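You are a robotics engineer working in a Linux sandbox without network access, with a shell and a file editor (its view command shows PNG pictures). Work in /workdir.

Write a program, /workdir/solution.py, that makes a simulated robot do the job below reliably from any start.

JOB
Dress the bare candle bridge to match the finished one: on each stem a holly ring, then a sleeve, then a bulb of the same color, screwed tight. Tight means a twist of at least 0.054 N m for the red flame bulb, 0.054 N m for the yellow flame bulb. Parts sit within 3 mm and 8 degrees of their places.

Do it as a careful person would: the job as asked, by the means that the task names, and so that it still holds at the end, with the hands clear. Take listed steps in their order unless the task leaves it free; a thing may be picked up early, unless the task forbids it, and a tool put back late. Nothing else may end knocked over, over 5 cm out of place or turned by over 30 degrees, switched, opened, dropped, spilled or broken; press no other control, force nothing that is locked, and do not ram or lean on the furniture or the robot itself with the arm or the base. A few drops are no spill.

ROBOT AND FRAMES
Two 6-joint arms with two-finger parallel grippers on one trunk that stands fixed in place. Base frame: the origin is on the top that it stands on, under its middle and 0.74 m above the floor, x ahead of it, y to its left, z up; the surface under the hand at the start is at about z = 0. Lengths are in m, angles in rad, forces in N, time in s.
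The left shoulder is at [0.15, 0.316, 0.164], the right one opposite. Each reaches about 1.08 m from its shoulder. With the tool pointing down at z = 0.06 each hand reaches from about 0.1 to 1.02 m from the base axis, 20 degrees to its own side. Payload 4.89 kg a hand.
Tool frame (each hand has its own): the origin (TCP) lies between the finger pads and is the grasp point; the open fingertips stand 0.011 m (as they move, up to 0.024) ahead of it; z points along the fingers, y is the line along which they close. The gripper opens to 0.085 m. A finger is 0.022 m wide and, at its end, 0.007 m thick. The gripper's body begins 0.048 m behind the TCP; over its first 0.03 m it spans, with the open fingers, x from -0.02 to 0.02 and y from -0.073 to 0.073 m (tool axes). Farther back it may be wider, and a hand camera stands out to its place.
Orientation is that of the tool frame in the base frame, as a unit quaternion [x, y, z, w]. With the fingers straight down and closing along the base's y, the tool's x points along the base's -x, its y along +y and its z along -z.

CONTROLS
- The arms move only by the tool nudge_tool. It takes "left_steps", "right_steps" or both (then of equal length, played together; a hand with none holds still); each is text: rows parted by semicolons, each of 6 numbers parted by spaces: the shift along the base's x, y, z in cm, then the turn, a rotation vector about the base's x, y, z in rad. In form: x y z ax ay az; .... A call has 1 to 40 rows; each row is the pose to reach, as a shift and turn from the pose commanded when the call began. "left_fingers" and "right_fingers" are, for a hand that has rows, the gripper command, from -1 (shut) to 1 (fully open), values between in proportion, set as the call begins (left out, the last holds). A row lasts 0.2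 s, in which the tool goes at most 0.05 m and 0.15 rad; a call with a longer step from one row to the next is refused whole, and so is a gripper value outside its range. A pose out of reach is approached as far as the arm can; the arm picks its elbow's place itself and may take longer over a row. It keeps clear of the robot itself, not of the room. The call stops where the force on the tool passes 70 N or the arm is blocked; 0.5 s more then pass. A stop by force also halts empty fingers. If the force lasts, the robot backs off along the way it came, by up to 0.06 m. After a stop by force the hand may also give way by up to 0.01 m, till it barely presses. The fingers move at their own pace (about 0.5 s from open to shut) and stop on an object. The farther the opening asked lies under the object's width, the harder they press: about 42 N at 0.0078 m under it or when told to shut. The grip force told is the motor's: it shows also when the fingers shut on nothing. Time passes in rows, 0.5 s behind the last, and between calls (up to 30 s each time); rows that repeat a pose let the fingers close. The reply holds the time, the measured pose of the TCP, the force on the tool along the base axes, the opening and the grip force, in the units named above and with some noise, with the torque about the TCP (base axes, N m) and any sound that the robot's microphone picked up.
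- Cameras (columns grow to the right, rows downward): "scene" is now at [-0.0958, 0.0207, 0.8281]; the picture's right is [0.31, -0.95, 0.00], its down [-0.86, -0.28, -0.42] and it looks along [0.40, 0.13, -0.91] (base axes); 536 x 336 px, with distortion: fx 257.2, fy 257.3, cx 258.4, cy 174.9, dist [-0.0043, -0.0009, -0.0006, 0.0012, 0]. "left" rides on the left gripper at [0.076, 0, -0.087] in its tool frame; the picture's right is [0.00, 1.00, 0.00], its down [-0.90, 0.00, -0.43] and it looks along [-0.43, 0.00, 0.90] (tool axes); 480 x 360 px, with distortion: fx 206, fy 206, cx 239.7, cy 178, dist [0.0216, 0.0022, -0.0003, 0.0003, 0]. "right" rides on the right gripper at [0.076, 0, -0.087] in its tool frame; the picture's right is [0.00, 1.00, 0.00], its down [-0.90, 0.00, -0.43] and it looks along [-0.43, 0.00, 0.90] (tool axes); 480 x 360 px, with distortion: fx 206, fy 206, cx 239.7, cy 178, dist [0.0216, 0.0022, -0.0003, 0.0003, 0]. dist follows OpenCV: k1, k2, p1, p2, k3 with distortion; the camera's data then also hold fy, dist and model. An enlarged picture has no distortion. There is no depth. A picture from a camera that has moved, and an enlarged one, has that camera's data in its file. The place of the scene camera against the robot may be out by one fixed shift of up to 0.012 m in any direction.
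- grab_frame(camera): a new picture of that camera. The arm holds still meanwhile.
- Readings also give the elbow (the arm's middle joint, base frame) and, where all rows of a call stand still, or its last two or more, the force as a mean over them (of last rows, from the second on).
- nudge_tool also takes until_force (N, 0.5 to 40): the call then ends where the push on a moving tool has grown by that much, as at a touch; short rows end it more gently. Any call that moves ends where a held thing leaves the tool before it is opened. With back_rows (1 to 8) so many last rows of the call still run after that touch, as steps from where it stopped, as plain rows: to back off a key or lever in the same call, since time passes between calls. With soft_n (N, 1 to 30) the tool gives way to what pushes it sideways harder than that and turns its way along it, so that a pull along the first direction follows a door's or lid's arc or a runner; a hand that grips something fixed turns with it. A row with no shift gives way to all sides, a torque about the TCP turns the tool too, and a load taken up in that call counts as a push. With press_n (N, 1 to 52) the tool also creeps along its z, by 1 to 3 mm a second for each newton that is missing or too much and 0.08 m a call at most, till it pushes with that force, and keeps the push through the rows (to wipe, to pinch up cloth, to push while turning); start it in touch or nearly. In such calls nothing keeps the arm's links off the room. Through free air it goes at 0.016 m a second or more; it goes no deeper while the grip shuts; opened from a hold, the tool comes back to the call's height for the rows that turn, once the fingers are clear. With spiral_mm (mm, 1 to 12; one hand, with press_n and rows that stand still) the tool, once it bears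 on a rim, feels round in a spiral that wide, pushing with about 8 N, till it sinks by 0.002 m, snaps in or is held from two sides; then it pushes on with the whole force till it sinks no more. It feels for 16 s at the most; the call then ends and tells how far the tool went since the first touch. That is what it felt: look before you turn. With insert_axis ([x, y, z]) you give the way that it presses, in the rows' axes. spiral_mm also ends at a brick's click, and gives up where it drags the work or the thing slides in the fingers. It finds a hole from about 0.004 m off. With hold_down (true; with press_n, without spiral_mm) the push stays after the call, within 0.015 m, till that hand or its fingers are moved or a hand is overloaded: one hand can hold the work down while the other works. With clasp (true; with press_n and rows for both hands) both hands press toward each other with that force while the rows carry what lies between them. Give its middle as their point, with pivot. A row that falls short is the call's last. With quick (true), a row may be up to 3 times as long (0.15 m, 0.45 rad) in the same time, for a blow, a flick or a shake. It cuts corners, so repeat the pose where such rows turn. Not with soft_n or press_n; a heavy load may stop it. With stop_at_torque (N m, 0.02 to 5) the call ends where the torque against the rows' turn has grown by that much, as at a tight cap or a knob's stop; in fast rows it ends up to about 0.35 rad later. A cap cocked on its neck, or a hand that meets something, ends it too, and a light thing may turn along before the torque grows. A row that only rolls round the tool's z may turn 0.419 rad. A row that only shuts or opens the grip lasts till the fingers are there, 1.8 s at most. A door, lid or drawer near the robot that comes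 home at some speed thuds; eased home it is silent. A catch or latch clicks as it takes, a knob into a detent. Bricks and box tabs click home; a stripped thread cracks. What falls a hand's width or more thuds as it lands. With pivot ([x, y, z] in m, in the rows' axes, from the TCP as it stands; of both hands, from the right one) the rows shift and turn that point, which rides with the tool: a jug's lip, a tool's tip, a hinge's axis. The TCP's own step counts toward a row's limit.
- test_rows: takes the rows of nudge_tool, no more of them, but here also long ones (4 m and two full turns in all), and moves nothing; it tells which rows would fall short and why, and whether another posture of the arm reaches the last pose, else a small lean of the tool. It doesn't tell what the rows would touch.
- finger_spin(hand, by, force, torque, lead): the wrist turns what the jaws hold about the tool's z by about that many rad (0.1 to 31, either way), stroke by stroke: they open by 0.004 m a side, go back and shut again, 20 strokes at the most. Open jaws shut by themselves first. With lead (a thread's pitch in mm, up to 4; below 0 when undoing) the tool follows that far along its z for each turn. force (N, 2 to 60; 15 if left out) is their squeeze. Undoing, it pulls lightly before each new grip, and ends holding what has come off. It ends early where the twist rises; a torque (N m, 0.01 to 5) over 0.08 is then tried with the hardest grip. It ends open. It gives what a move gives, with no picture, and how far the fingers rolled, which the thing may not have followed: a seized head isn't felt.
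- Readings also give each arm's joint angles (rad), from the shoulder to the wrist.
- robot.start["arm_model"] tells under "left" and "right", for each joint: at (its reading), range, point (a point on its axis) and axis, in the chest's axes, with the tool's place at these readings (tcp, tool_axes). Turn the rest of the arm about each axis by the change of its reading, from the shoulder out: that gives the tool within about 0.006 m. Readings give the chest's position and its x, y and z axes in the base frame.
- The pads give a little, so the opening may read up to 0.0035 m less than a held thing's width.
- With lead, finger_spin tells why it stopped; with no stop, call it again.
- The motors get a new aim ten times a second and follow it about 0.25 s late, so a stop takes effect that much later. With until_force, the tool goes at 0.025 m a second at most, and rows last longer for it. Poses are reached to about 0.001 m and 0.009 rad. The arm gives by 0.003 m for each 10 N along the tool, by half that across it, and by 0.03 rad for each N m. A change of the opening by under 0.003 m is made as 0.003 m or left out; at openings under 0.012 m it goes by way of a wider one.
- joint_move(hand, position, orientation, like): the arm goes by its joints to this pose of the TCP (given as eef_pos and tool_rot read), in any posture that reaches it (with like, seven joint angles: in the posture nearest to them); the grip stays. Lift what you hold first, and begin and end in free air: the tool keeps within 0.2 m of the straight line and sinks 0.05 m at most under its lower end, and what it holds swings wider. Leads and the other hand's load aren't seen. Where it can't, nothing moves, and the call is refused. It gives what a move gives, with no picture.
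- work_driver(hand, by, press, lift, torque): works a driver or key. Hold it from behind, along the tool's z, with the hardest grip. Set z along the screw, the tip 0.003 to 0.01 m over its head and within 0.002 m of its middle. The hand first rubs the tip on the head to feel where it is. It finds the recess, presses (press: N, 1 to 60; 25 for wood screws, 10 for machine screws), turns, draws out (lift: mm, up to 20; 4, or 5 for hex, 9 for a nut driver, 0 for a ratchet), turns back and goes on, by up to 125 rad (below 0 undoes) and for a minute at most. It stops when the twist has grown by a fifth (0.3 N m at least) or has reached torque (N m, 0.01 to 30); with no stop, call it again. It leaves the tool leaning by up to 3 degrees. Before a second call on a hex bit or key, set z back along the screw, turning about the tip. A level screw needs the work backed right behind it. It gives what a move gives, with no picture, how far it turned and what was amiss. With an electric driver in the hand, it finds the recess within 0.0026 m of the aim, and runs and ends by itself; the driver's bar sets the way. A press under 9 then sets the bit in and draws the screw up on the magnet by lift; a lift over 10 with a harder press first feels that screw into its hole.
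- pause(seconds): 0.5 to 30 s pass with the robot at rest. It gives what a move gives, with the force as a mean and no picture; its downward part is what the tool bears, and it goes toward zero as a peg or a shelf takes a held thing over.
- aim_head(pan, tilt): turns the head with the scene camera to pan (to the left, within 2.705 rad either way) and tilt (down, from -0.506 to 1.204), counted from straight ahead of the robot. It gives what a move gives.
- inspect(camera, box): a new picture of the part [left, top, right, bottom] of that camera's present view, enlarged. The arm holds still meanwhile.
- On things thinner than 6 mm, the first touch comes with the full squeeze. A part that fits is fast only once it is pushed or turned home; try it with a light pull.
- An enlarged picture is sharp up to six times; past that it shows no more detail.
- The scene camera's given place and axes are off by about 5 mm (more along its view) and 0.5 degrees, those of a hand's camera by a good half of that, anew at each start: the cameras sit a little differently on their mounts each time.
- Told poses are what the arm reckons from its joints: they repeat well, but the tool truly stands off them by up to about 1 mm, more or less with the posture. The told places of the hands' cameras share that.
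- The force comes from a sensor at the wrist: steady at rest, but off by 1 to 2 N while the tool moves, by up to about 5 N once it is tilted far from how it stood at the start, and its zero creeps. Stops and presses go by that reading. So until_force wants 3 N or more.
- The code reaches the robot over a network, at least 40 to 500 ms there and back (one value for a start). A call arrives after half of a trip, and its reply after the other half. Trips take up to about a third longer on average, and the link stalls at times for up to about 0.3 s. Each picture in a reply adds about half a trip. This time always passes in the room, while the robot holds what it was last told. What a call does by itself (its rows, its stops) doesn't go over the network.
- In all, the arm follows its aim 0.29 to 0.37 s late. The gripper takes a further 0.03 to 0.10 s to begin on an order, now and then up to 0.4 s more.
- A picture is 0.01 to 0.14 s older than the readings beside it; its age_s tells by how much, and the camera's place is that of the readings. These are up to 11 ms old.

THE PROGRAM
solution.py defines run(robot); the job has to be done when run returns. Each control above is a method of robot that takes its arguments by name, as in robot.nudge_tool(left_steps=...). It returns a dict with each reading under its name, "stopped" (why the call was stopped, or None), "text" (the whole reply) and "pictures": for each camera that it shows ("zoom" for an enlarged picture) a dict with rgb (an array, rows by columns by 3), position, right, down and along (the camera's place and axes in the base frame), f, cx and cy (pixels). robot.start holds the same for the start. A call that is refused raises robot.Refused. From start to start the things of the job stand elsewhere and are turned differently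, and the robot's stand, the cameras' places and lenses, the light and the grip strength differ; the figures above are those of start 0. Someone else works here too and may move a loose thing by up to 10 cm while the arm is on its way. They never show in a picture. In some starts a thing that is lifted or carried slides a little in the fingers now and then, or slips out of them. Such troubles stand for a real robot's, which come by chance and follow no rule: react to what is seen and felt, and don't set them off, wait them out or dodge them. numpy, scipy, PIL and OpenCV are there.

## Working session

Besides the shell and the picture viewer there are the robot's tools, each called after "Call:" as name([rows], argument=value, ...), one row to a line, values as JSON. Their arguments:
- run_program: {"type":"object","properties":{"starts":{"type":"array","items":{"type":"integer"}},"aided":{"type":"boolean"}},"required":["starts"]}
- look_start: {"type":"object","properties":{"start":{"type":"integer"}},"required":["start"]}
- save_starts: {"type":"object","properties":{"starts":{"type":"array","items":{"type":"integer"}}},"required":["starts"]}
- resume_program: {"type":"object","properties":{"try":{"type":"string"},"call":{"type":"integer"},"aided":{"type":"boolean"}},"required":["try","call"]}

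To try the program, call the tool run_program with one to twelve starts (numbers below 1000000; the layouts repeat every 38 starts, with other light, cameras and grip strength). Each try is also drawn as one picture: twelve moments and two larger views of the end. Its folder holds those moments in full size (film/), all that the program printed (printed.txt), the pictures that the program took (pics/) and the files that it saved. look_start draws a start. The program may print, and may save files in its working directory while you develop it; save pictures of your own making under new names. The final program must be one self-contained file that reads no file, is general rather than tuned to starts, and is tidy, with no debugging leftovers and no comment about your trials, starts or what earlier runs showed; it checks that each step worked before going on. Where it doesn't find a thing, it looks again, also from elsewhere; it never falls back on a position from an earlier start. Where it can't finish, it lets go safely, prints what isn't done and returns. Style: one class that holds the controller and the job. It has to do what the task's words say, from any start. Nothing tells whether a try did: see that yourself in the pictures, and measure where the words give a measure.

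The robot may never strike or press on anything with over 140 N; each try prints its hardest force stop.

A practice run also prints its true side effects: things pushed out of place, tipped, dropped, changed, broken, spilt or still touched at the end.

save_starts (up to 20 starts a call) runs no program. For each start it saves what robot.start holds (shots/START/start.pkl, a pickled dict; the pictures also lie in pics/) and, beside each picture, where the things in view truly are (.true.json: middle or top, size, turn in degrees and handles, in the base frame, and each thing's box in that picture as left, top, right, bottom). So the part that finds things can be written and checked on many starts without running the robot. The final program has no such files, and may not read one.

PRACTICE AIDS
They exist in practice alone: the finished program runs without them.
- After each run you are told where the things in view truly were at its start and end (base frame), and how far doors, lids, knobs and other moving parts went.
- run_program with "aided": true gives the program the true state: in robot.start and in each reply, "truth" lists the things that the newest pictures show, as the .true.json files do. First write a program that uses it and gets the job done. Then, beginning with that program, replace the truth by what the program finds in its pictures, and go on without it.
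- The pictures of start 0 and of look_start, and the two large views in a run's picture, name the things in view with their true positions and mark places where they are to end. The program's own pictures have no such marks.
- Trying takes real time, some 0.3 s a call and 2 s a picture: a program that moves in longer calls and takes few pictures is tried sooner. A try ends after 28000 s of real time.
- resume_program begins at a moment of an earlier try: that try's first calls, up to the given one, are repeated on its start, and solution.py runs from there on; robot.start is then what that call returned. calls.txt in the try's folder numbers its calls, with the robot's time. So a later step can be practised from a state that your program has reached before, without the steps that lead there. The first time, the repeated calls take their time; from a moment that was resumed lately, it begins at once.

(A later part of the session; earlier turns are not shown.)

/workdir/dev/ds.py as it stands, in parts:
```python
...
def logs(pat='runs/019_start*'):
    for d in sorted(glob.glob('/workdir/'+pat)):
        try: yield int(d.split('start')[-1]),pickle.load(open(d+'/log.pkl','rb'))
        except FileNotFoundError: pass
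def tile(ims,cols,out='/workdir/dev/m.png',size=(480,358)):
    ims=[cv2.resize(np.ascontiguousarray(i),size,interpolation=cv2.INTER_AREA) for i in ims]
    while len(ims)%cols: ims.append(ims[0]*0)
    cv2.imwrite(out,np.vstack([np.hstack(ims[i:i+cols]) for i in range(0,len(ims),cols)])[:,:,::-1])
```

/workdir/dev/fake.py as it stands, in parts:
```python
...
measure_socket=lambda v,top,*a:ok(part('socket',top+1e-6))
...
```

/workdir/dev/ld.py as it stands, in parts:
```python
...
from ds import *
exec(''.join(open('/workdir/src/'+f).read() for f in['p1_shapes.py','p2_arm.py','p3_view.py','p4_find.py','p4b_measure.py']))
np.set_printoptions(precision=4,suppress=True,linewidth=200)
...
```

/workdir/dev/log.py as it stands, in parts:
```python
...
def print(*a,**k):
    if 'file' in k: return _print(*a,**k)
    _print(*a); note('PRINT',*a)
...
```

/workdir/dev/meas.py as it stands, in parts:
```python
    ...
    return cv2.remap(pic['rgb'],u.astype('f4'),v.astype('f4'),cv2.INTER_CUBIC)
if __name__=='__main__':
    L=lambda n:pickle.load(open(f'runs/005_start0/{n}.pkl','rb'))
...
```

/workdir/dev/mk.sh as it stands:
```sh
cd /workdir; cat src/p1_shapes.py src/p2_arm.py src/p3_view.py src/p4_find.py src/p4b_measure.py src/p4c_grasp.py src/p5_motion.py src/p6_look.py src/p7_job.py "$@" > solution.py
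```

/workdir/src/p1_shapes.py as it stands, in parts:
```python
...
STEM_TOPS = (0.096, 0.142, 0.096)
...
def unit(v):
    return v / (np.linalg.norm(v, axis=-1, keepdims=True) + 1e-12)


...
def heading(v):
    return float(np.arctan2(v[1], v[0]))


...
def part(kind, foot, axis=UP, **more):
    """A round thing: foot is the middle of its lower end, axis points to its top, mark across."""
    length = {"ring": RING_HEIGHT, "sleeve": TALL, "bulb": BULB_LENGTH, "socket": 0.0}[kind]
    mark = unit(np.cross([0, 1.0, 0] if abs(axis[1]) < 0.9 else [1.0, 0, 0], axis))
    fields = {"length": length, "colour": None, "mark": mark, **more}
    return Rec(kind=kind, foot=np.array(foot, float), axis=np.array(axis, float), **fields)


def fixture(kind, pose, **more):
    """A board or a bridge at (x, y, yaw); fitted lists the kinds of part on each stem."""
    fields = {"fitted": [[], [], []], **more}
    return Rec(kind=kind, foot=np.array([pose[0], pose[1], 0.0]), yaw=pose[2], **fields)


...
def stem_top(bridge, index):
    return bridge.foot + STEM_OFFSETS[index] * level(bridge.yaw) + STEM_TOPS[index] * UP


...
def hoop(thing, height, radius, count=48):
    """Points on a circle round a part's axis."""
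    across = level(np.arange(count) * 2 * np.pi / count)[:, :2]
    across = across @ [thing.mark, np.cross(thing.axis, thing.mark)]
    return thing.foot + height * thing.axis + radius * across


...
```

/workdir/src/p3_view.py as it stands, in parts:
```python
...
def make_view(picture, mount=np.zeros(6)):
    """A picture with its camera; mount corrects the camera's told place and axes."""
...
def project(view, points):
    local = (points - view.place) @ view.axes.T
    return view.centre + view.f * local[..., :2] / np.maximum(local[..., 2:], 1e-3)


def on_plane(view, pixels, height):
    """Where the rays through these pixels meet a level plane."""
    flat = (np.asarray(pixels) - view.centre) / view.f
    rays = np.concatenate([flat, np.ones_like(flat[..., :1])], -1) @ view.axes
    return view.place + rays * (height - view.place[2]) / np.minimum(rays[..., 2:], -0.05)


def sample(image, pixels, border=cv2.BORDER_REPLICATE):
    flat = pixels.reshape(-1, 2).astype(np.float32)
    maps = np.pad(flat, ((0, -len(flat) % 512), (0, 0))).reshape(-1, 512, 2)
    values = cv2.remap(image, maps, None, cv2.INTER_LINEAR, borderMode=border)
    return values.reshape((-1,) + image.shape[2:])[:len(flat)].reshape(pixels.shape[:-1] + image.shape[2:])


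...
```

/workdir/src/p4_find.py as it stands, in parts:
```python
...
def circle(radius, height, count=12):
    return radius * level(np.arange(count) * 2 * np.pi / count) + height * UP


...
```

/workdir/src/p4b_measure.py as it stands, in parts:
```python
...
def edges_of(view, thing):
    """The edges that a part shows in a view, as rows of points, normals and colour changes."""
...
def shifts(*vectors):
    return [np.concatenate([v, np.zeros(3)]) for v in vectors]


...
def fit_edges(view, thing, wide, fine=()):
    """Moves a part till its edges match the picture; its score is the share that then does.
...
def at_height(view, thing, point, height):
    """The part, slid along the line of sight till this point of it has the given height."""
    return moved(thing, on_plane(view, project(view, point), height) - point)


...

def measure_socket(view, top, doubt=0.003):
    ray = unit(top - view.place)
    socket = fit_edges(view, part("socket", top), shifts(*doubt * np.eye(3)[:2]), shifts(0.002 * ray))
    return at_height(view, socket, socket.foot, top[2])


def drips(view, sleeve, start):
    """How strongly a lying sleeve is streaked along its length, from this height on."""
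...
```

```bash
cd /workdir; head -50 runs/020_start0/log.txt | cut -c1-220; grep -h mount runs/020*/log.txt; cat /tmp/fake.txt | cut -c1-150 | tail -50
```

```text
   0.0 #0 survey left
  75.4   bare [250.5, 91.5, 0.0] 1.55 0.81 fin [511.5, 120.0, 0.0] 0.7 ['red', 'yellow', 'red'] boards 5
  75.4   part ring None 0.012 [183.6, 350.3, 6.0] [0.01, -0.0, 1.0] 0.95
  75.4   part bulb red 0.057 [287.2, -121.7, 11.0] [-0.08, -1.0, 0.0] 0.94
  75.4   part bulb red 0.057 [349.4, 12.7, 11.0] [-0.29, 0.96, 0.01] 0.92
  75.4   part ring None 0.012 [82.8, 77.2, 6.0] [0.0, 0.0, 1.0] 0.91
  75.4   part sleeve None 0.06 [22.7, 140.7, 30.0] [-0.0, 0.0, 1.0] 0.87
  75.4   part ring None 0.012 [403.7, 108.7, 6.0] [0.01, -0.0, 1.0] 0.87
  75.4   part sleeve None 0.06 [137.2, 282.7, 30.0] [0.0, 0.0, 1.0] 0.82
  75.4   part sleeve None 0.085 [403.5, 187.9, 42.5] [0.0, -0.0, 1.0] 0.79
  75.4   part bulb yellow 0.057 [123.3, -172.9, 11.0] [0.59, -0.8, -0.0] 0.74
  75.4   part sleeve None 0.06 [402.2, 169.2, 30.0] [-0.0, -0.0, 1.0] 0.59
  75.4   part sleeve None 0.085 [395.9, 205.6, 42.5] [-0.0, -0.0, 1.0] 0.48
  75.4 #24 calibrate right
 103.1   mount [-0.7, -3.4, -0.7, -1.2, 1.0, 0.3] bare [251.7, 89.7, 0.0]
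 113.2 #41 calibrate left
 135.9   mount [0.1, 0.2, -4.2, 5.3, 2.5, 0.6] bare [251.4, 90.5, 0.0]
 135.9 #57 examine left ('ring', None, 0.012, [183.6, 350.3, 6.0], [0.01, -0.0, 1.0])
 140.5   fit examine ring pic 35 score 0.68 at [183.4, 350.7, 8.3] dfoot [0.3, 0.6, 2.3] daxis 0.3 z 1.000
 140.5 #60 pick left ('ring', None, 0.012, [183.4, 350.6, 6.0], [-0.0, -0.0, 1.0])
 145.7   fit pick ring pic 36 score 0.50 at [183.3, 351.2, 8.6] dfoot [-0.1, 0.6, 2.6] daxis 0.1 z 1.000
 148.5   #64 pick p [190.1, 347.3, 36.7] F [0.5, -2.3, 0.5] Tz -0.12 gap 0.0585
 150.4   #65 pick p [189.8, 347.3, 24.0] F [0.1, -1.3, 0.8] Tz -0.07 gap 0.0585
 152.3   #66 set_fingers p [190.2, 347.2, 24.9] F [0.5, -2.2, 3.1] Tz -0.12 gap 0.0432
 152.3 PRINT Trying again: the ring is not in the fingers.
 154.1   #67 set_fingers p [190.2, 347.2, 24.9] F [0.8, -2.3, 3.1] Tz -0.11 gap 0.0432
 156.0 #68 survey left
 221.0   bare [250.5, 90.0, 0.0] 1.52 0.88 fin [510.0, 120.0, 0.0] 0.79 ['red', 'yellow', 'red'] boards 5
 221.0   part ring None 0.012 [194.5, 429.1, 6.0] [0.01, -0.0, 1.0] 0.95
 221.0   part sleeve None 0.06 [138.4, 283.7, 30.0] [0.0, 0.0, 1.0] 0.94
 221.0   part bulb red 0.057 [283.0, -122.4, 11.0] [-0.08, -1.0, -0.0] 0.9
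 221.0   part bulb red 0.057 [350.6, 10.9, 11.0] [-0.29, 0.96, 0.0] 0.9
 221.0   part ring None 0.012 [83.1, 75.9, 6.0] [0.01, 0.01, 1.0] 0.9
 221.0   part ring None 0.012 [405.4, 108.6, 6.0] [0.0, -0.01, 1.0] 0.88
 221.0   part sleeve None 0.06 [22.3, 140.1, 30.0] [-0.0, -0.0, 1.0] 0.87
 221.0   part sleeve None 0.085 [408.1, 184.2, 42.5] [-0.0, -0.0, 1.0] 0.81
 221.0   part bulb yellow 0.057 [119.6, -174.8, 11.0] [0.59, -0.81, -0.0] 0.76
 221.0 #91 examine right ('ring', None, 0.012, [194.5, 429.1, 6.0], [0.01, -0.0, 1.0])
 232.8   fit examine ring pic 48 score 0.64 at [194.5, 429.4, 8.2] dfoot [0.2, 0.5, 2.2] daxis 0.1 z 1.000
 232.8 #94 pick right ('ring', None, 0.012, [194.6, 429.4, 6.0], [-0.0, 0.0, 1.0])
 238.3   fit pick ring pic 49 score 0.43 at [194.4, 430.2, 9.1] dfoot [-0.2, 0.8, 3.1] daxis 0.2 z 1.000
 241.1   #98 pick p [201.8, 428.8, 36.0] F [0.3, 1.7, 1.2] Tz 0.14 gap 0.0581
 242.9   #99 pick p [201.9, 427.7, 24.4] F [0.7, 2.0, 1.2] Tz 0.16 gap 0.0581
 244.8   #100 set_fingers p [201.9, 427.7, 24.5] F [0.8, 1.8, 1.5] Tz 0.15 gap 0.049
 248.2   fit measure_held ring pic 50 score 0.47 at [194.3, 429.5, 108.2] dfoot [1.3, -0.2, -2.5] daxis 5.3 z 0.995
 248.2   fit measure_held ring pic 50 score 0.38 at [194.5, 429.4, 108.4] dfoot [-0.2, -0.0, -0.5] daxis 2.3 z 0.991
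 248.2 #103 slip_on right 0
 248.2 #103 enter right 0
 248.2 PRINT Trying again: the right arm does not get there.
 248.2 #103 set_down right True
 103.1   mount [-0.7, -3.4, -0.7, -1.2, 1.0, 0.3] bare [251.7, 89.7, 0.0]
 135.9   mount [0.1, 0.2, -4.2, 5.3, 2.5, 0.6] bare [251.4, 90.5, 0.0]
  94.8   mount [0.9, -1.7, 5.2, 0.4, -1.8, -0.6] bare [240.9, -19.0, 0.0]
 123.5   mount [0.3, 2.4, 2.4, 1.1, -0.4, -0.1] bare [239.9, -20.1, 0.0]
  93.6   mount [1.2, 0.7, -5.2, 1.5, 2.3, 0.5] bare [368.6, -97.2, 0.0]
 125.7   mount [1.5, -2.7, -2.6, 0.9, 0.7, 0.2] bare [369.4, -96.3, 0.0]
 176.3   mount [2.8, 1.9, 2.2, 2.0, 0.6, 0.4] bare [276.9, -44.6, 0.0]
 616.6   mount [-1.1, -0.5, 6.9, 0.9, 3.1, 0.8] bare [276.8, -44.0, 0.0]
```

```bash
cd /workdir && cat > dev/lg.py <<'E'
# load a logged run for offline work
import sys,time,glob,pickle
exec(open('/workdir/dev/ds.py').read())
exec(''.join(open('/workdir/src/'+f).read() for f in['p1_shapes.py','p2_arm.py','p3_view.py','p4_find.py','p4b_measure.py','p4c_grasp.py']))
np.set_printoptions(precision=4,suppress=True,linewidth=200)
def runs(pat):
    for d in sorted(glob.glob('/workdir/runs/'+pat)):
        try: yield d.split('/')[-1],pickle.load(open(d+'/log.pkl','rb'))
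        except FileNotFoundError: pass
def view(L,i,mount=None):
    e=L['pics'][i]; p=dict(e['pic']); p['rgb']=cv2.imdecode(p['rgb'],1); return make_view(p,e['mount'] if mount is None else mount)
def drawn(v,t,txt=''):
    im=v.rgb.copy()
    if t is not None:
        for p in project(v,edges_of(v,t)[0])[::2]: cv2.circle(im,tuple(int(round(np.clip(a,-999,999)*8)) for a in p),6,(0,255,255),-1,cv2.LINE_AA,3)
    cv2.putText(im,txt,(3,20),0,0.7,(0,0,255),2); return im
def refit(L,f):
    v=view(L,f['pic']); t=Rec(**f['before']); a,k=f['args']
    return v,globals()[f['fn']](v,t.foot if f['fn']=='measure_socket' else t,*a,**k)
if __name__=='__main__' and sys.argv[0].endswith('lg.py'):
    (n,L),=runs(sys.argv[1]); F={f['pic']:f for f in L['fits']}; ims=[]
    for i in map(int,sys.argv[2:]):
        f=F.get(i); ims.append(drawn(view(L,i),f and Rec(**f['after']),'%d %s'%(i,'%s %.2f'%(f['who'],f['after']['score']) if f else '')))
    tile(ims,min(4,len(ims)))
E
cat > /tmp/a.py <<'E'
exec(open('/workdir/dev/lg.py').read())
R=list(runs('020*'))
for r in(0.0019,0.0021,0.0022,0.0023,0.0024,0.0025,0.0026):
    BERRY_RADIUS=r; out={}
    for n,L in R:
        for f in L['fits']:
            if f['after']['kind']=='ring':
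                v,t=refit(L,f); out.setdefault(f['who'],[]).append(t.score)
    print(r,{k:np.round(np.percentile(x,[0,50,100]),2).tolist() for k,x in out.items()})
L=R[3][1]; F=[f for f in L['fits'] if f['who']=='calibrate'][:12]
tile([drawn(view(L,f['pic']),Rec(**f['after']),'%.2f'%f['after']['score']) for f in F],4)
E
python3 /tmp/a.py
```

```text
0.0019 {'examine': [0.33, 0.4, 0.53], 'pick': [0.38, 0.46, 0.54], 'measure_held': [0.11, 0.35, 0.51], 'slip_on': [0.35, 0.38, 0.4]}
0.0021 {'examine': [0.3, 0.44, 0.55], 'pick': [0.44, 0.47, 0.55], 'measure_held': [0.13, 0.37, 0.49], 'slip_on': [0.45, 0.46, 0.46]}
0.0022 {'examine': [0.26, 0.41, 0.66], 'pick': [0.35, 0.4, 0.51], 'measure_held': [0.11, 0.41, 0.5], 'slip_on': [0.37, 0.47, 0.58]}
0.0023 {'examine': [0.31, 0.38, 0.68], 'pick': [0.34, 0.46, 0.5], 'measure_held': [0.11, 0.41, 0.5], 'slip_on': [0.36, 0.45, 0.53]}
0.0024 {'examine': [0.38, 0.49, 0.59], 'pick': [0.43, 0.47, 0.55], 'measure_held': [0.1, 0.43, 0.49], 'slip_on': [0.53, 0.53, 0.53]}
0.0025 {'examine': [0.69, 0.77, 0.88], 'pick': [0.57, 0.69, 0.77], 'measure_held': [0.09, 0.54, 0.76], 'slip_on': [0.75, 0.77, 0.8]}
0.0026 {'examine': [0.9, 0.95, 0.99], 'pick': [0.92, 0.98, 0.99], 'measure_held': [0.17, 0.79, 0.94], 'slip_on': [0.86, 0.91, 0.96]}
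```

View /workdir/dev/m.png

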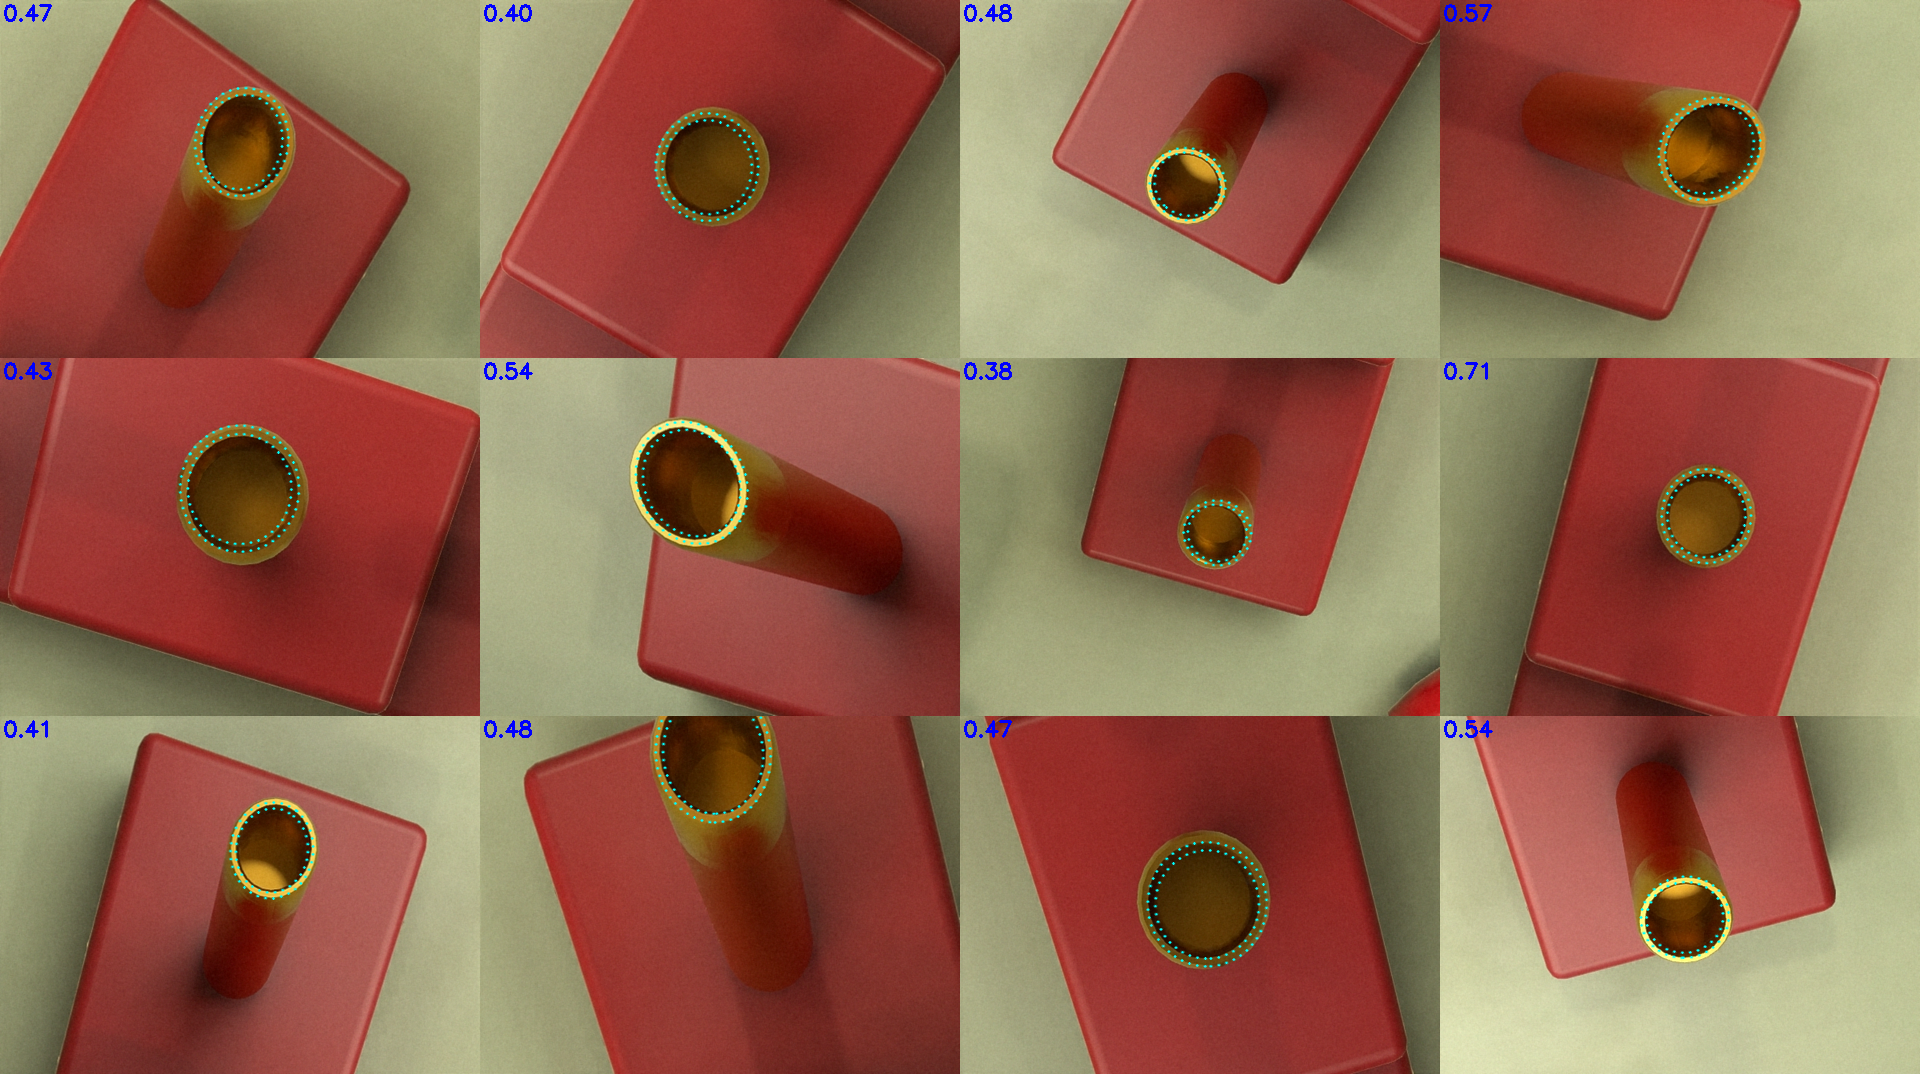

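```bash
cd /workdir && pgrep -af fake.py; python3 - <<'E'
s=open('src/p4b_measure.py').read()
s=s.replace('''def measure_socket(view, top, doubt=0.003):
    ray = unit(top - view.place)
    socket = fit_edges(view, part("socket", top), shifts(*doubt * np.eye(3)[:2]), shifts(0.002 * ray))
    return at_height(view, socket, socket.foot, top[2])
''','''def measure_socket(view, top, doubt=0.003):
    depth = shifts(1.5 * doubt * unit(top - view.place))
    rough = fit_edges(view, part("socket", top), shifts(*doubt * np.eye(3)[:2]), depth)
    socket = fit_edges(view, part("socket", at_height(view, rough, rough.foot, top[2]).foot),
                       shifts(*0.0006 * np.eye(3)[:2]) + depth)
    return at_height(view, socket, socket.foot, top[2])
''')
open('src/p4b_measure.py','w').write(s)
E
cat > /tmp/a.py <<'E'
exec(open('/workdir/dev/lg.py').read())
R=list(runs('020*'))
MD=np.array([0.003, 0.003, 0.006, 0.005, 0.005, 0.005,0.005])
for n,L in R:
    F=[f for f in L['fits'] if f['who']=='calibrate']
    for k in range(0,min(len(F),36),12):
        S=[]; sc=[]; dep=[]
        for j,f in enumerate(F[k:k+12]):
            v,t=refit(L,f); sc.append(t.score); S.append((v.picture,j%3,project(v,t.foot)))
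        tops=[F[k+j]['after']['foot'] for j in range(3)]
        for fs in(1e-4,1):
            def mis(x):
                b=fixture('bridge',x[7:]); e=[x[:7]/MD/np.r_[[1]*6,fs]]
                for p,i,px in S: e.append((on_plane(make_view({**p,'f':p['f']*(1+x[6])},x[:6]),px,STEM_TOPS[i])-stem_top(b,i))[:2]/0.0003)
                return np.concatenate(e)
            r=least_squares(mis,np.r_[np.zeros(7),tops[1][:2],heading(tops[2]-tops[0])],loss='soft_l1',x_scale=1e-3)
            print(n,L['pics'][F[k]['pic']]['hand'],np.round(r.x[:9]*1000,1),'res',np.round(np.percentile(np.linalg.norm(r.fun[7:].reshape(-1,2),axis=1)*0.3,[50,100]),2),'scores %.2f %.2f'%(min(sc),np.median(sc)))
E
python3 /tmp/a.py
```

```text
020_start0 right [ -0.6  -3.4  -0.7  -1.    1.1   0.3  -0.  251.8  89.6] res [0.08 0.14] scores 0.46 0.81
020_start0 right [ -0.6  -3.4  -0.7  -1.    1.1   0.3  -0.  251.8  89.6] res [0.08 0.14] scores 0.46 0.81
020_start0 left [ -0.2  -0.1  -4.3   6.4   1.4   0.3  -0.  251.4  90.4] res [0.15 0.25] scores 0.47 0.71
020_start0 left [ -0.2  -0.1  -4.2   6.5   1.4   0.3  -0.5 251.4  90.4] res [0.15 0.25] scores 0.47 0.71
020_start1 right [  0.8  -1.9   5.2   0.9  -1.9  -0.6   0.  240.8 -19. ] res [0.08 0.11] scores 0.47 0.75
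020_start1 right [  0.8  -1.9   5.1   0.8  -1.9  -0.6   0.6 240.8 -19. ] res [0.08 0.11] scores 0.47 0.75
020_start1 left [  0.2   2.4   2.5   1.   -0.7  -0.2   0.  239.9 -20.1] res [0.11 0.28] scores 0.47 0.75
020_start1 left [  0.2   2.4   2.3   0.9  -0.7  -0.2   1.  239.9 -20.1] res [0.1  0.27] scores 0.47 0.75
020_start3 right [  1.4   0.7  -5.1   1.6   3.    0.7  -0.  368.7 -97.2] res [0.1  0.42] scores 0.51 0.74
020_start3 right [  1.4   0.7  -5.    1.7   3.    0.7  -0.6 368.7 -97.2] res [0.11 0.42] scores 0.51 0.74
020_start3 left [  1.4  -2.7  -2.6   1.    0.1  -0.    0.  369.4 -96.3] res [0.21 0.35] scores 0.48 0.75
020_start3 left [  1.4  -2.7  -2.9   0.8   0.2  -0.    1.8 369.4 -96.3] res [0.19 0.35] scores 0.48 0.75
020_start4 right [ -1.7  -0.3   8.2  -1.7   0.7   0.3   0.  276.9 -44. ] res [0.16 0.21] scores 0.50 0.71
020_start4 right [ -1.7  -0.3   8.   -1.9   0.7   0.3   1.5 276.8 -44. ] res [0.14 0.21] scores 0.50 0.71
020_start4 left [  2.8   1.9   2.3   1.8   0.5   0.4   0.  276.9 -44.6] res [0.16 0.27] scores 0.52 0.81
020_start4 left [  2.8   2.    2.    1.6   0.5   0.4   1.2 276.9 -44.6] res [0.16 0.26] scores 0.52 0.81
020_start4 right [ -1.4  -0.3   8.2  -2.7   1.8   0.7   0.  276.8 -43.9] res [0.14 0.24] scores 0.48 0.67
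020_start4 right [ -1.4  -0.3   8.1  -2.8   1.8   0.7   0.2 276.8 -43.9] res [0.14 0.24] scores 0.48 0.67
```

```bash
cd /workdir && cat > /tmp/a.py <<'E'
exec(open('/workdir/dev/lg.py').read())
R=list(runs('020*'))
rs=np.arange(5.5,9.5,0.05)*1e-3; G=[]
for n,L in R[:3]:
    for f in L['fits']:
        if f['who']!='calibrate': continue
        h=L['pics'][f['pic']]['hand']; m=[p['mount'] for p in L['pics'] if p['hand']==h][-1]
        if not m.any(): continue
        v=view(L,f['pic'],m); t=measure_socket(v,f['after']['foot'],0.004)
        im=np.array([sample(v.rgb.astype('f4'),project(v,hoop(t,0,r,90))) for r in rs]); g=np.linalg.norm(np.gradient(im,axis=0),axis=-1).mean(1); G.append(g/g.max())
g=np.mean(G,0); print([(round(rs[i]*1000,2),round(float(g[i]),2)) for i in range(1,len(g)-1) if g[i]>g[i-1] and g[i]>g[i+1]],len(G))
for r in(0.0026,0.0027,0.0028):
    BERRY_RADIUS=r; out={}; D=[]
    for n,L in R:
        for f in L['fits']:
            if f['after']['kind']=='ring':
                v,t=refit(L,f); out.setdefault(f['who'],[]).append(t.score)
                if f['who'] in('examine','pick'): D.append((v.place[2],t.foot[2]))
    D=np.array(D)
    print(r,{k:np.round(np.percentile(x,[0,50,100]),2).tolist() for k,x in out.items()},'z far',1000*D[D[:,0]>0.24,1].mean(),1000*D[D[:,0]>0.24,1].std(),'near',1000*D[D[:,0]<0.24,1].mean(),1000*D[D[:,0]<0.24,1].std(),D[:,0].min())
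BERRY_RADIUS=0.0027; ims=[]
for n,L in R:
    for f in L['fits']:
        if f['who'] in('measure_held','slip_on'):
            v,t=refit(L,f); ims.append(drawn(v,t,'%s %.2f %.1f'%(n[-2:],t.score,np.degrees(np.arccos(t.axis[2])))))
tile(ims[:4]+ims[-8:],4)
E
python3 /tmp/a.py; cat /tmp/fake.txt | cut -c1-150 | tail -50
```

```text
[(np.float64(7.0), 0.96), (np.float64(7.9), 0.45), (np.float64(8.35), 0.34), (np.float64(9.25), 0.07)] 60
0.0026 {'examine': [0.9, 0.95, 0.99], 'pick': [0.92, 0.98, 0.99], 'measure_held': [0.17, 0.79, 0.94], 'slip_on': [0.86, 0.91, 0.96]} z far 3.3994255596554526 0.5284302215092035 near 2.047441685902644 0.45916663042395545 0.17467671137307061
0.0027 {'examine': [0.94, 0.99, 1.0], 'pick': [0.98, 0.99, 1.0], 'measure_held': [0.16, 0.94, 0.99], 'slip_on': [0.86, 0.9, 0.95]} z far 3.1078571761510423 0.5473547192909725 near 1.9224839913539382 0.42861338602418453 0.17467671137307061
0.0028 {'examine': [0.84, 0.92, 0.97], 'pick': [0.71, 0.82, 0.9], 'measure_held': [0.19, 0.67, 0.85], 'slip_on': [0.59, 0.61, 0.64]} z far 2.543177196590927 0.5688862373029372 near 1.4263741094008313 0.43922854959402574 0.17467671137307061
```

View /workdir/dev/m.png

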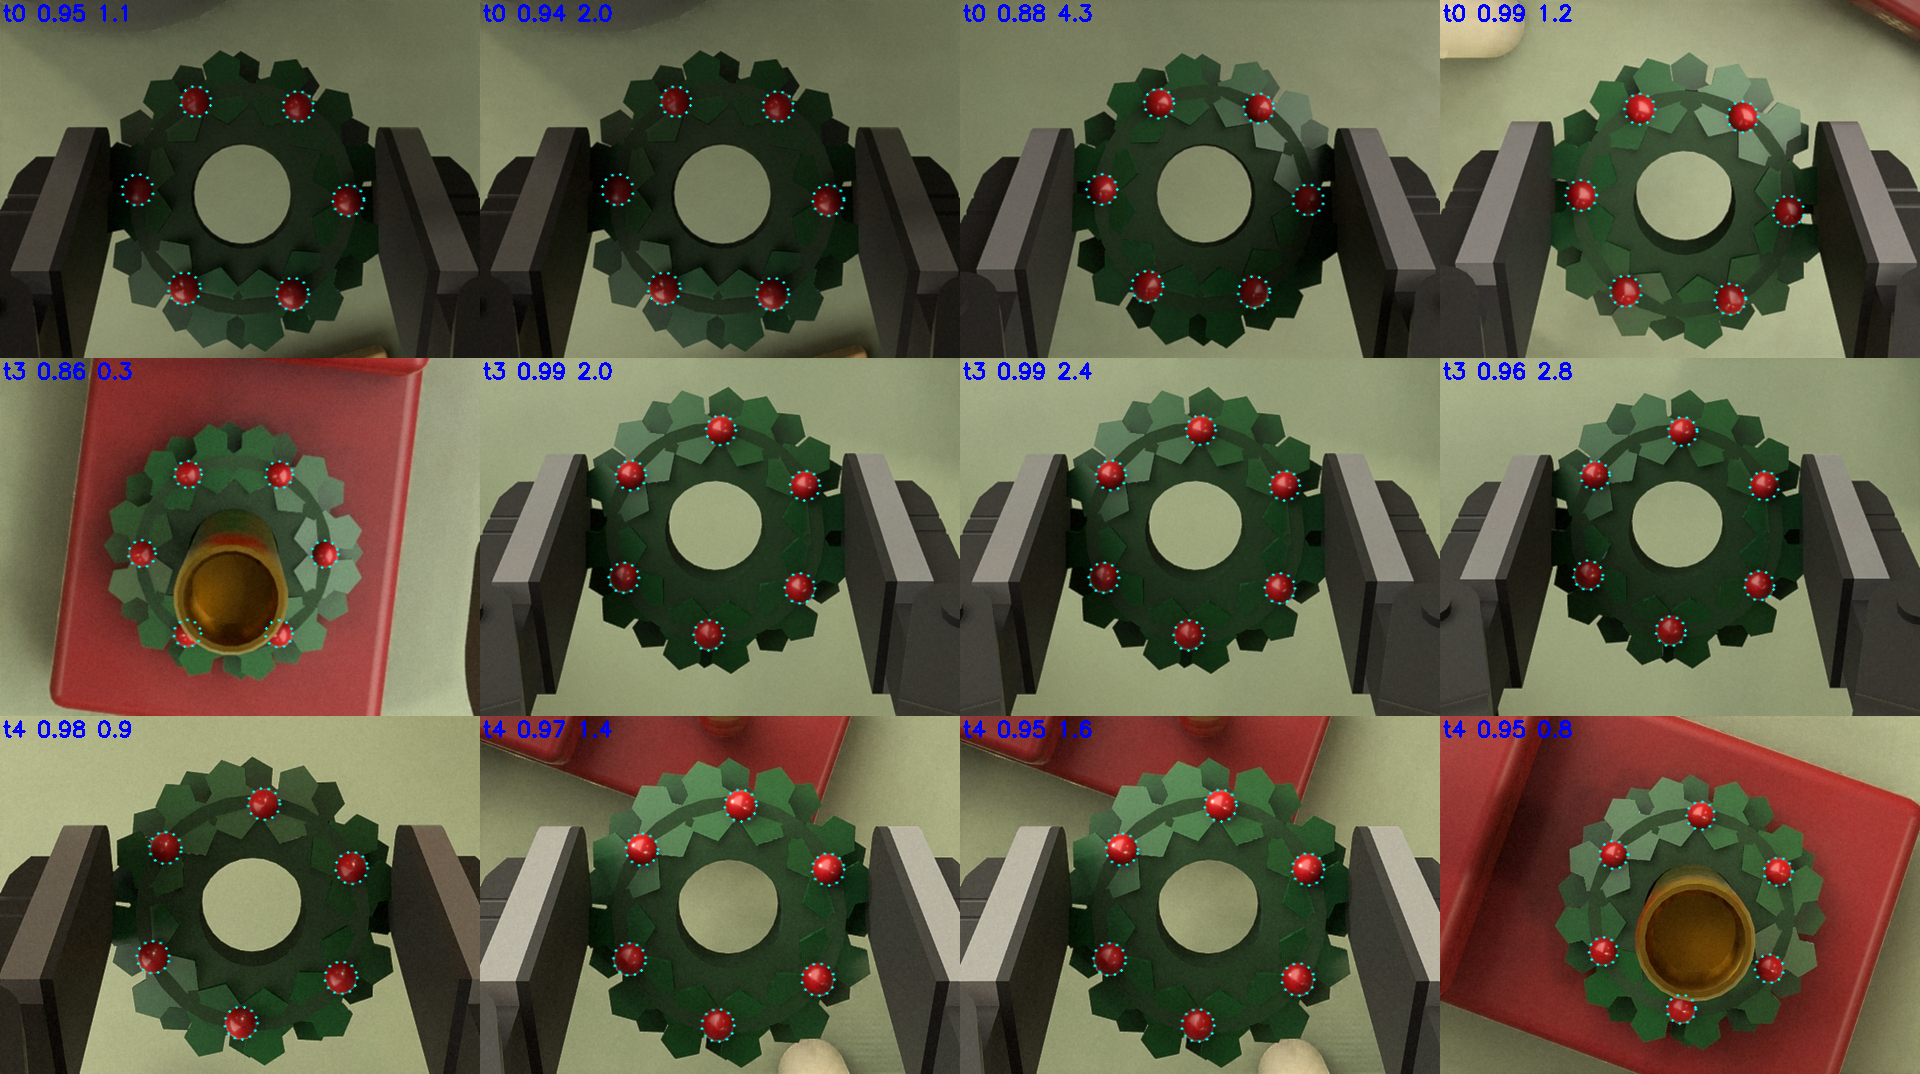

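```bash
cd /workdir; cat /tmp/fake.txt | tail -50; ps aux | grep fake | head; wc -l src/*.py; cat src/p1_shapes.py
```

```text
agent     3634  0.0  0.0   4320  2644 ?        S    02:27   0:00 grep fake
  174 src/p1_shapes.py
  237 src/p2_arm.py
   97 src/p3_view.py
  170 src/p4_find.py
  208 src/p4b_measure.py
   54 src/p4c_grasp.py
  150 src/p5_motion.py
  133 src/p6_look.py
  313 src/p7_job.py
 1536 total
"""Dress the bare candle bridge to match the finished one: rings, then sleeves, then bulbs."""
from types import SimpleNamespace as Rec

import cv2
import numpy as np
from scipy.optimize import least_squares
from scipy.spatial.transform import Rotation

# ---------------------------------------------------------------- shapes of the things (m)

UP = np.array([0.0, 0.0, 1.0])
KINDS = ("ring", "sleeve", "bulb")
BRIDGE_SIZE = (0.25, 0.072, 0.024)
STEP_SIZE = (0.08, 0.072, 0.045)
BOARD_SIZE = (0.16, 0.054, 0.02)
STEM_OFFSETS = (-0.085, 0.0, 0.085)
STEM_FEET = (0.024, 0.045, 0.024)
STEM_TOPS = (0.096, 0.142, 0.096)
STEM_RADIUS = 0.009
SOCKET_BORE, SOCKET_RIM = 0.0069, 0.0079
RING_RADIUS, RING_HEIGHT = 0.025, 0.012
BERRY_RADIUS, BERRY_CIRCLE, BERRY_HEIGHT = 0.0023, 0.0182, 0.013
SLEEVE_RADIUS, SLEEVE_BORE = 0.0116, 0.0088
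SHORT, TALL = 0.06, 0.085
BULB_RADIUS, BULB_LENGTH, BULB_WAIST = 0.011, 0.057, 0.029
THREAD_PITCH, THREAD_START, THREAD_END = 0.0025, 0.004, 0.0115
# Profiles are (height from the lower end, radius).
THREAD = ((0.0, 0.0035), (0.0025, 0.0056), (0.013, 0.0056))
NECK = ((0.013, 0.0073), (0.017, 0.0083))
GLASS = ((0.017, 0.0083), (0.024, 0.011), (0.034, 0.011), (0.046, 0.0073), (0.057, 0.0018))


def unit(v):
    return v / (np.linalg.norm(v, axis=-1, keepdims=True) + 1e-12)


def dot(a, b):
    return np.sum(a * b, axis=-1)


def level(angle):
    """The horizontal unit vector(s) at this heading."""
    return np.stack([np.cos(angle), np.sin(angle), np.zeros_like(angle)], -1)


def heading(v):
    return float(np.arctan2(v[1], v[0]))


def turn(vector):
    return Rotation.from_rotvec(vector).as_matrix()


def turn_between(a, b):
    """The smallest rotation that takes the unit vector a to b."""
    axis = np.cross(a, b)
    return turn(unit(axis) * np.arctan2(np.linalg.norm(axis), a @ b))


def tool_down(yaw, lean=0.0):
    """Tool axes with the camera behind the heading yaw and the fingers leaning toward it."""
    return turn(yaw * UP) @ turn([0, -lean, 0]) @ np.diag([-1.0, 1.0, -1.0])


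def part(kind, foot, axis=UP, **more):
    """A round thing: foot is the middle of its lower end, axis points to its top, mark across."""
    length = {"ring": RING_HEIGHT, "sleeve": TALL, "bulb": BULB_LENGTH, "socket": 0.0}[kind]
    mark = unit(np.cross([0, 1.0, 0] if abs(axis[1]) < 0.9 else [1.0, 0, 0], axis))
    fields = {"length": length, "colour": None, "mark": mark, **more}
    return Rec(kind=kind, foot=np.array(foot, float), axis=np.array(axis, float), **fields)


def fixture(kind, pose, **more):
    """A board or a bridge at (x, y, yaw); fitted lists the kinds of part on each stem."""
    fields = {"fitted": [[], [], []], **more}
    return Rec(kind=kind, foot=np.array([pose[0], pose[1], 0.0]), yaw=pose[2], **fields)


def middle(thing):
    return thing.foot + thing.axis * thing.length / 2 if hasattr(thing, "axis") else thing.foot


def is_lying(thing):
    return abs(thing.axis[2]) < 0.7


def stem_top(bridge, index):
    return bridge.foot + STEM_OFFSETS[index] * level(bridge.yaw) + STEM_TOPS[index] * UP


def seated(bridge, index, kind):
    """A part as it is to sit on one of the stems."""
    top, free = stem_top(bridge, index), STEM_TOPS[index] - STEM_FEET[index]
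    if kind == "sleeve":
        return part(kind, top - (free - RING_HEIGHT) * UP, length=free - RING_HEIGHT)
    return part(kind, top - (free if kind == "ring" else THREAD_END) * UP)


def hoop(thing, height, radius, count=48):
    """Points on a circle round a part's axis."""
    across = level(np.arange(count) * 2 * np.pi / count)[:, :2]
    across = across @ [thing.mark, np.cross(thing.axis, thing.mark)]
    return thing.foot + height * thing.axis + radius * across


def balls(centres, radius):
    centres = np.atleast_2d(centres)
    return np.column_stack([centres, np.broadcast_to(radius, len(centres))])


def rod_balls(start, end, radius, spacing=0.008):
    count = int(np.linalg.norm(np.subtract(end, start)) / spacing) + 2
    return balls(np.linspace(start, end, count), radius)


def slab_balls(thing, size, radius=0.005):
    """Balls that cover the top of a box standing on the table."""
    spans = [np.linspace(-1, 1, int(s / 0.011) + 1) * (s / 2 - 0.003) for s in size[:2]]
    along, across = (g.reshape(-1, 1) for g in np.meshgrid(*spans))
    top = thing.foot + (size[2] - 0.003) * UP
    return balls(top + along * level(thing.yaw) + across * level(thing.yaw + np.pi / 2), radius)


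def thing_balls(thing):
    """A thing as rows of (x, y, z, radius), for clearance checks."""
    if thing.kind == "ring":
        return balls(hoop(thing, RING_HEIGHT / 2, RING_RADIUS - 0.007, 14), 0.0075)
    if thing.kind == "sleeve":
        ends = [thing.foot + s * thing.axis for s in (0.008, thing.length - 0.008)]
        return rod_balls(*ends, 0.0125)
    if thing.kind == "bulb":
        heights = np.array([0.005, 0.014, 0.024, 0.034, 0.044, 0.052])[:, None]
        return balls(thing.foot + heights * thing.axis, [0.006, 0.008, 0.011, 0.011, 0.008, 0.005])
    if thing.kind == "board":
        pegs = [thing.foot + s * level(thing.yaw) + 0.019 * UP for s in (-0.053, 0, 0.053)]
        return np.vstack([slab_balls(thing, BOARD_SIZE), balls(pegs, 0.008)])
    clouds = [slab_balls(thing, BRIDGE_SIZE), slab_balls(thing, STEP_SIZE)]
    for index, kinds in enumerate(thing.fitted):
        top = stem_top(thing, index)
        clouds.append(rod_balls([*top[:2], STEM_FEET[index]], top - 0.006 * UP, STEM_RADIUS))
        clouds += [thing_balls(seated(thing, index, kind)) for kind in kinds]
    return np.vstack(clouds)


def outline_balls(thing):
    """A thing as balls that also cover its sides, for what it hides in a picture."""
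    cloud = thing_balls(thing)
    low = cloud[cloud[:, 2] < 0.05]
    return np.vstack([cloud] + [low * [1, 1, share, 1] for share in (0.15, 0.55)])


def changed(thing, **fields):
    return Rec(**{**vars(thing), **fields})


def moved(thing, shift, axes=np.eye(3)):
    """A copy of a part, turned by axes and then shifted."""
    return changed(thing, foot=shift + axes @ thing.foot, axis=axes @ thing.axis, mark=axes @ thing.mark)


def turned(thing, axes):
    """A copy of a part, turned about its middle."""
    return moved(thing, middle(thing) - axes @ middle(thing), axes)


def flipped(thing):
    return turned(thing, turn(np.pi * thing.mark))


def distance_between(cloud, other):
    spans = np.linalg.norm(cloud[:, None, :3] - other[:, :3], axis=-1)
    return (spans - cloud[:, 3:] - other[:, 3]).min()
```

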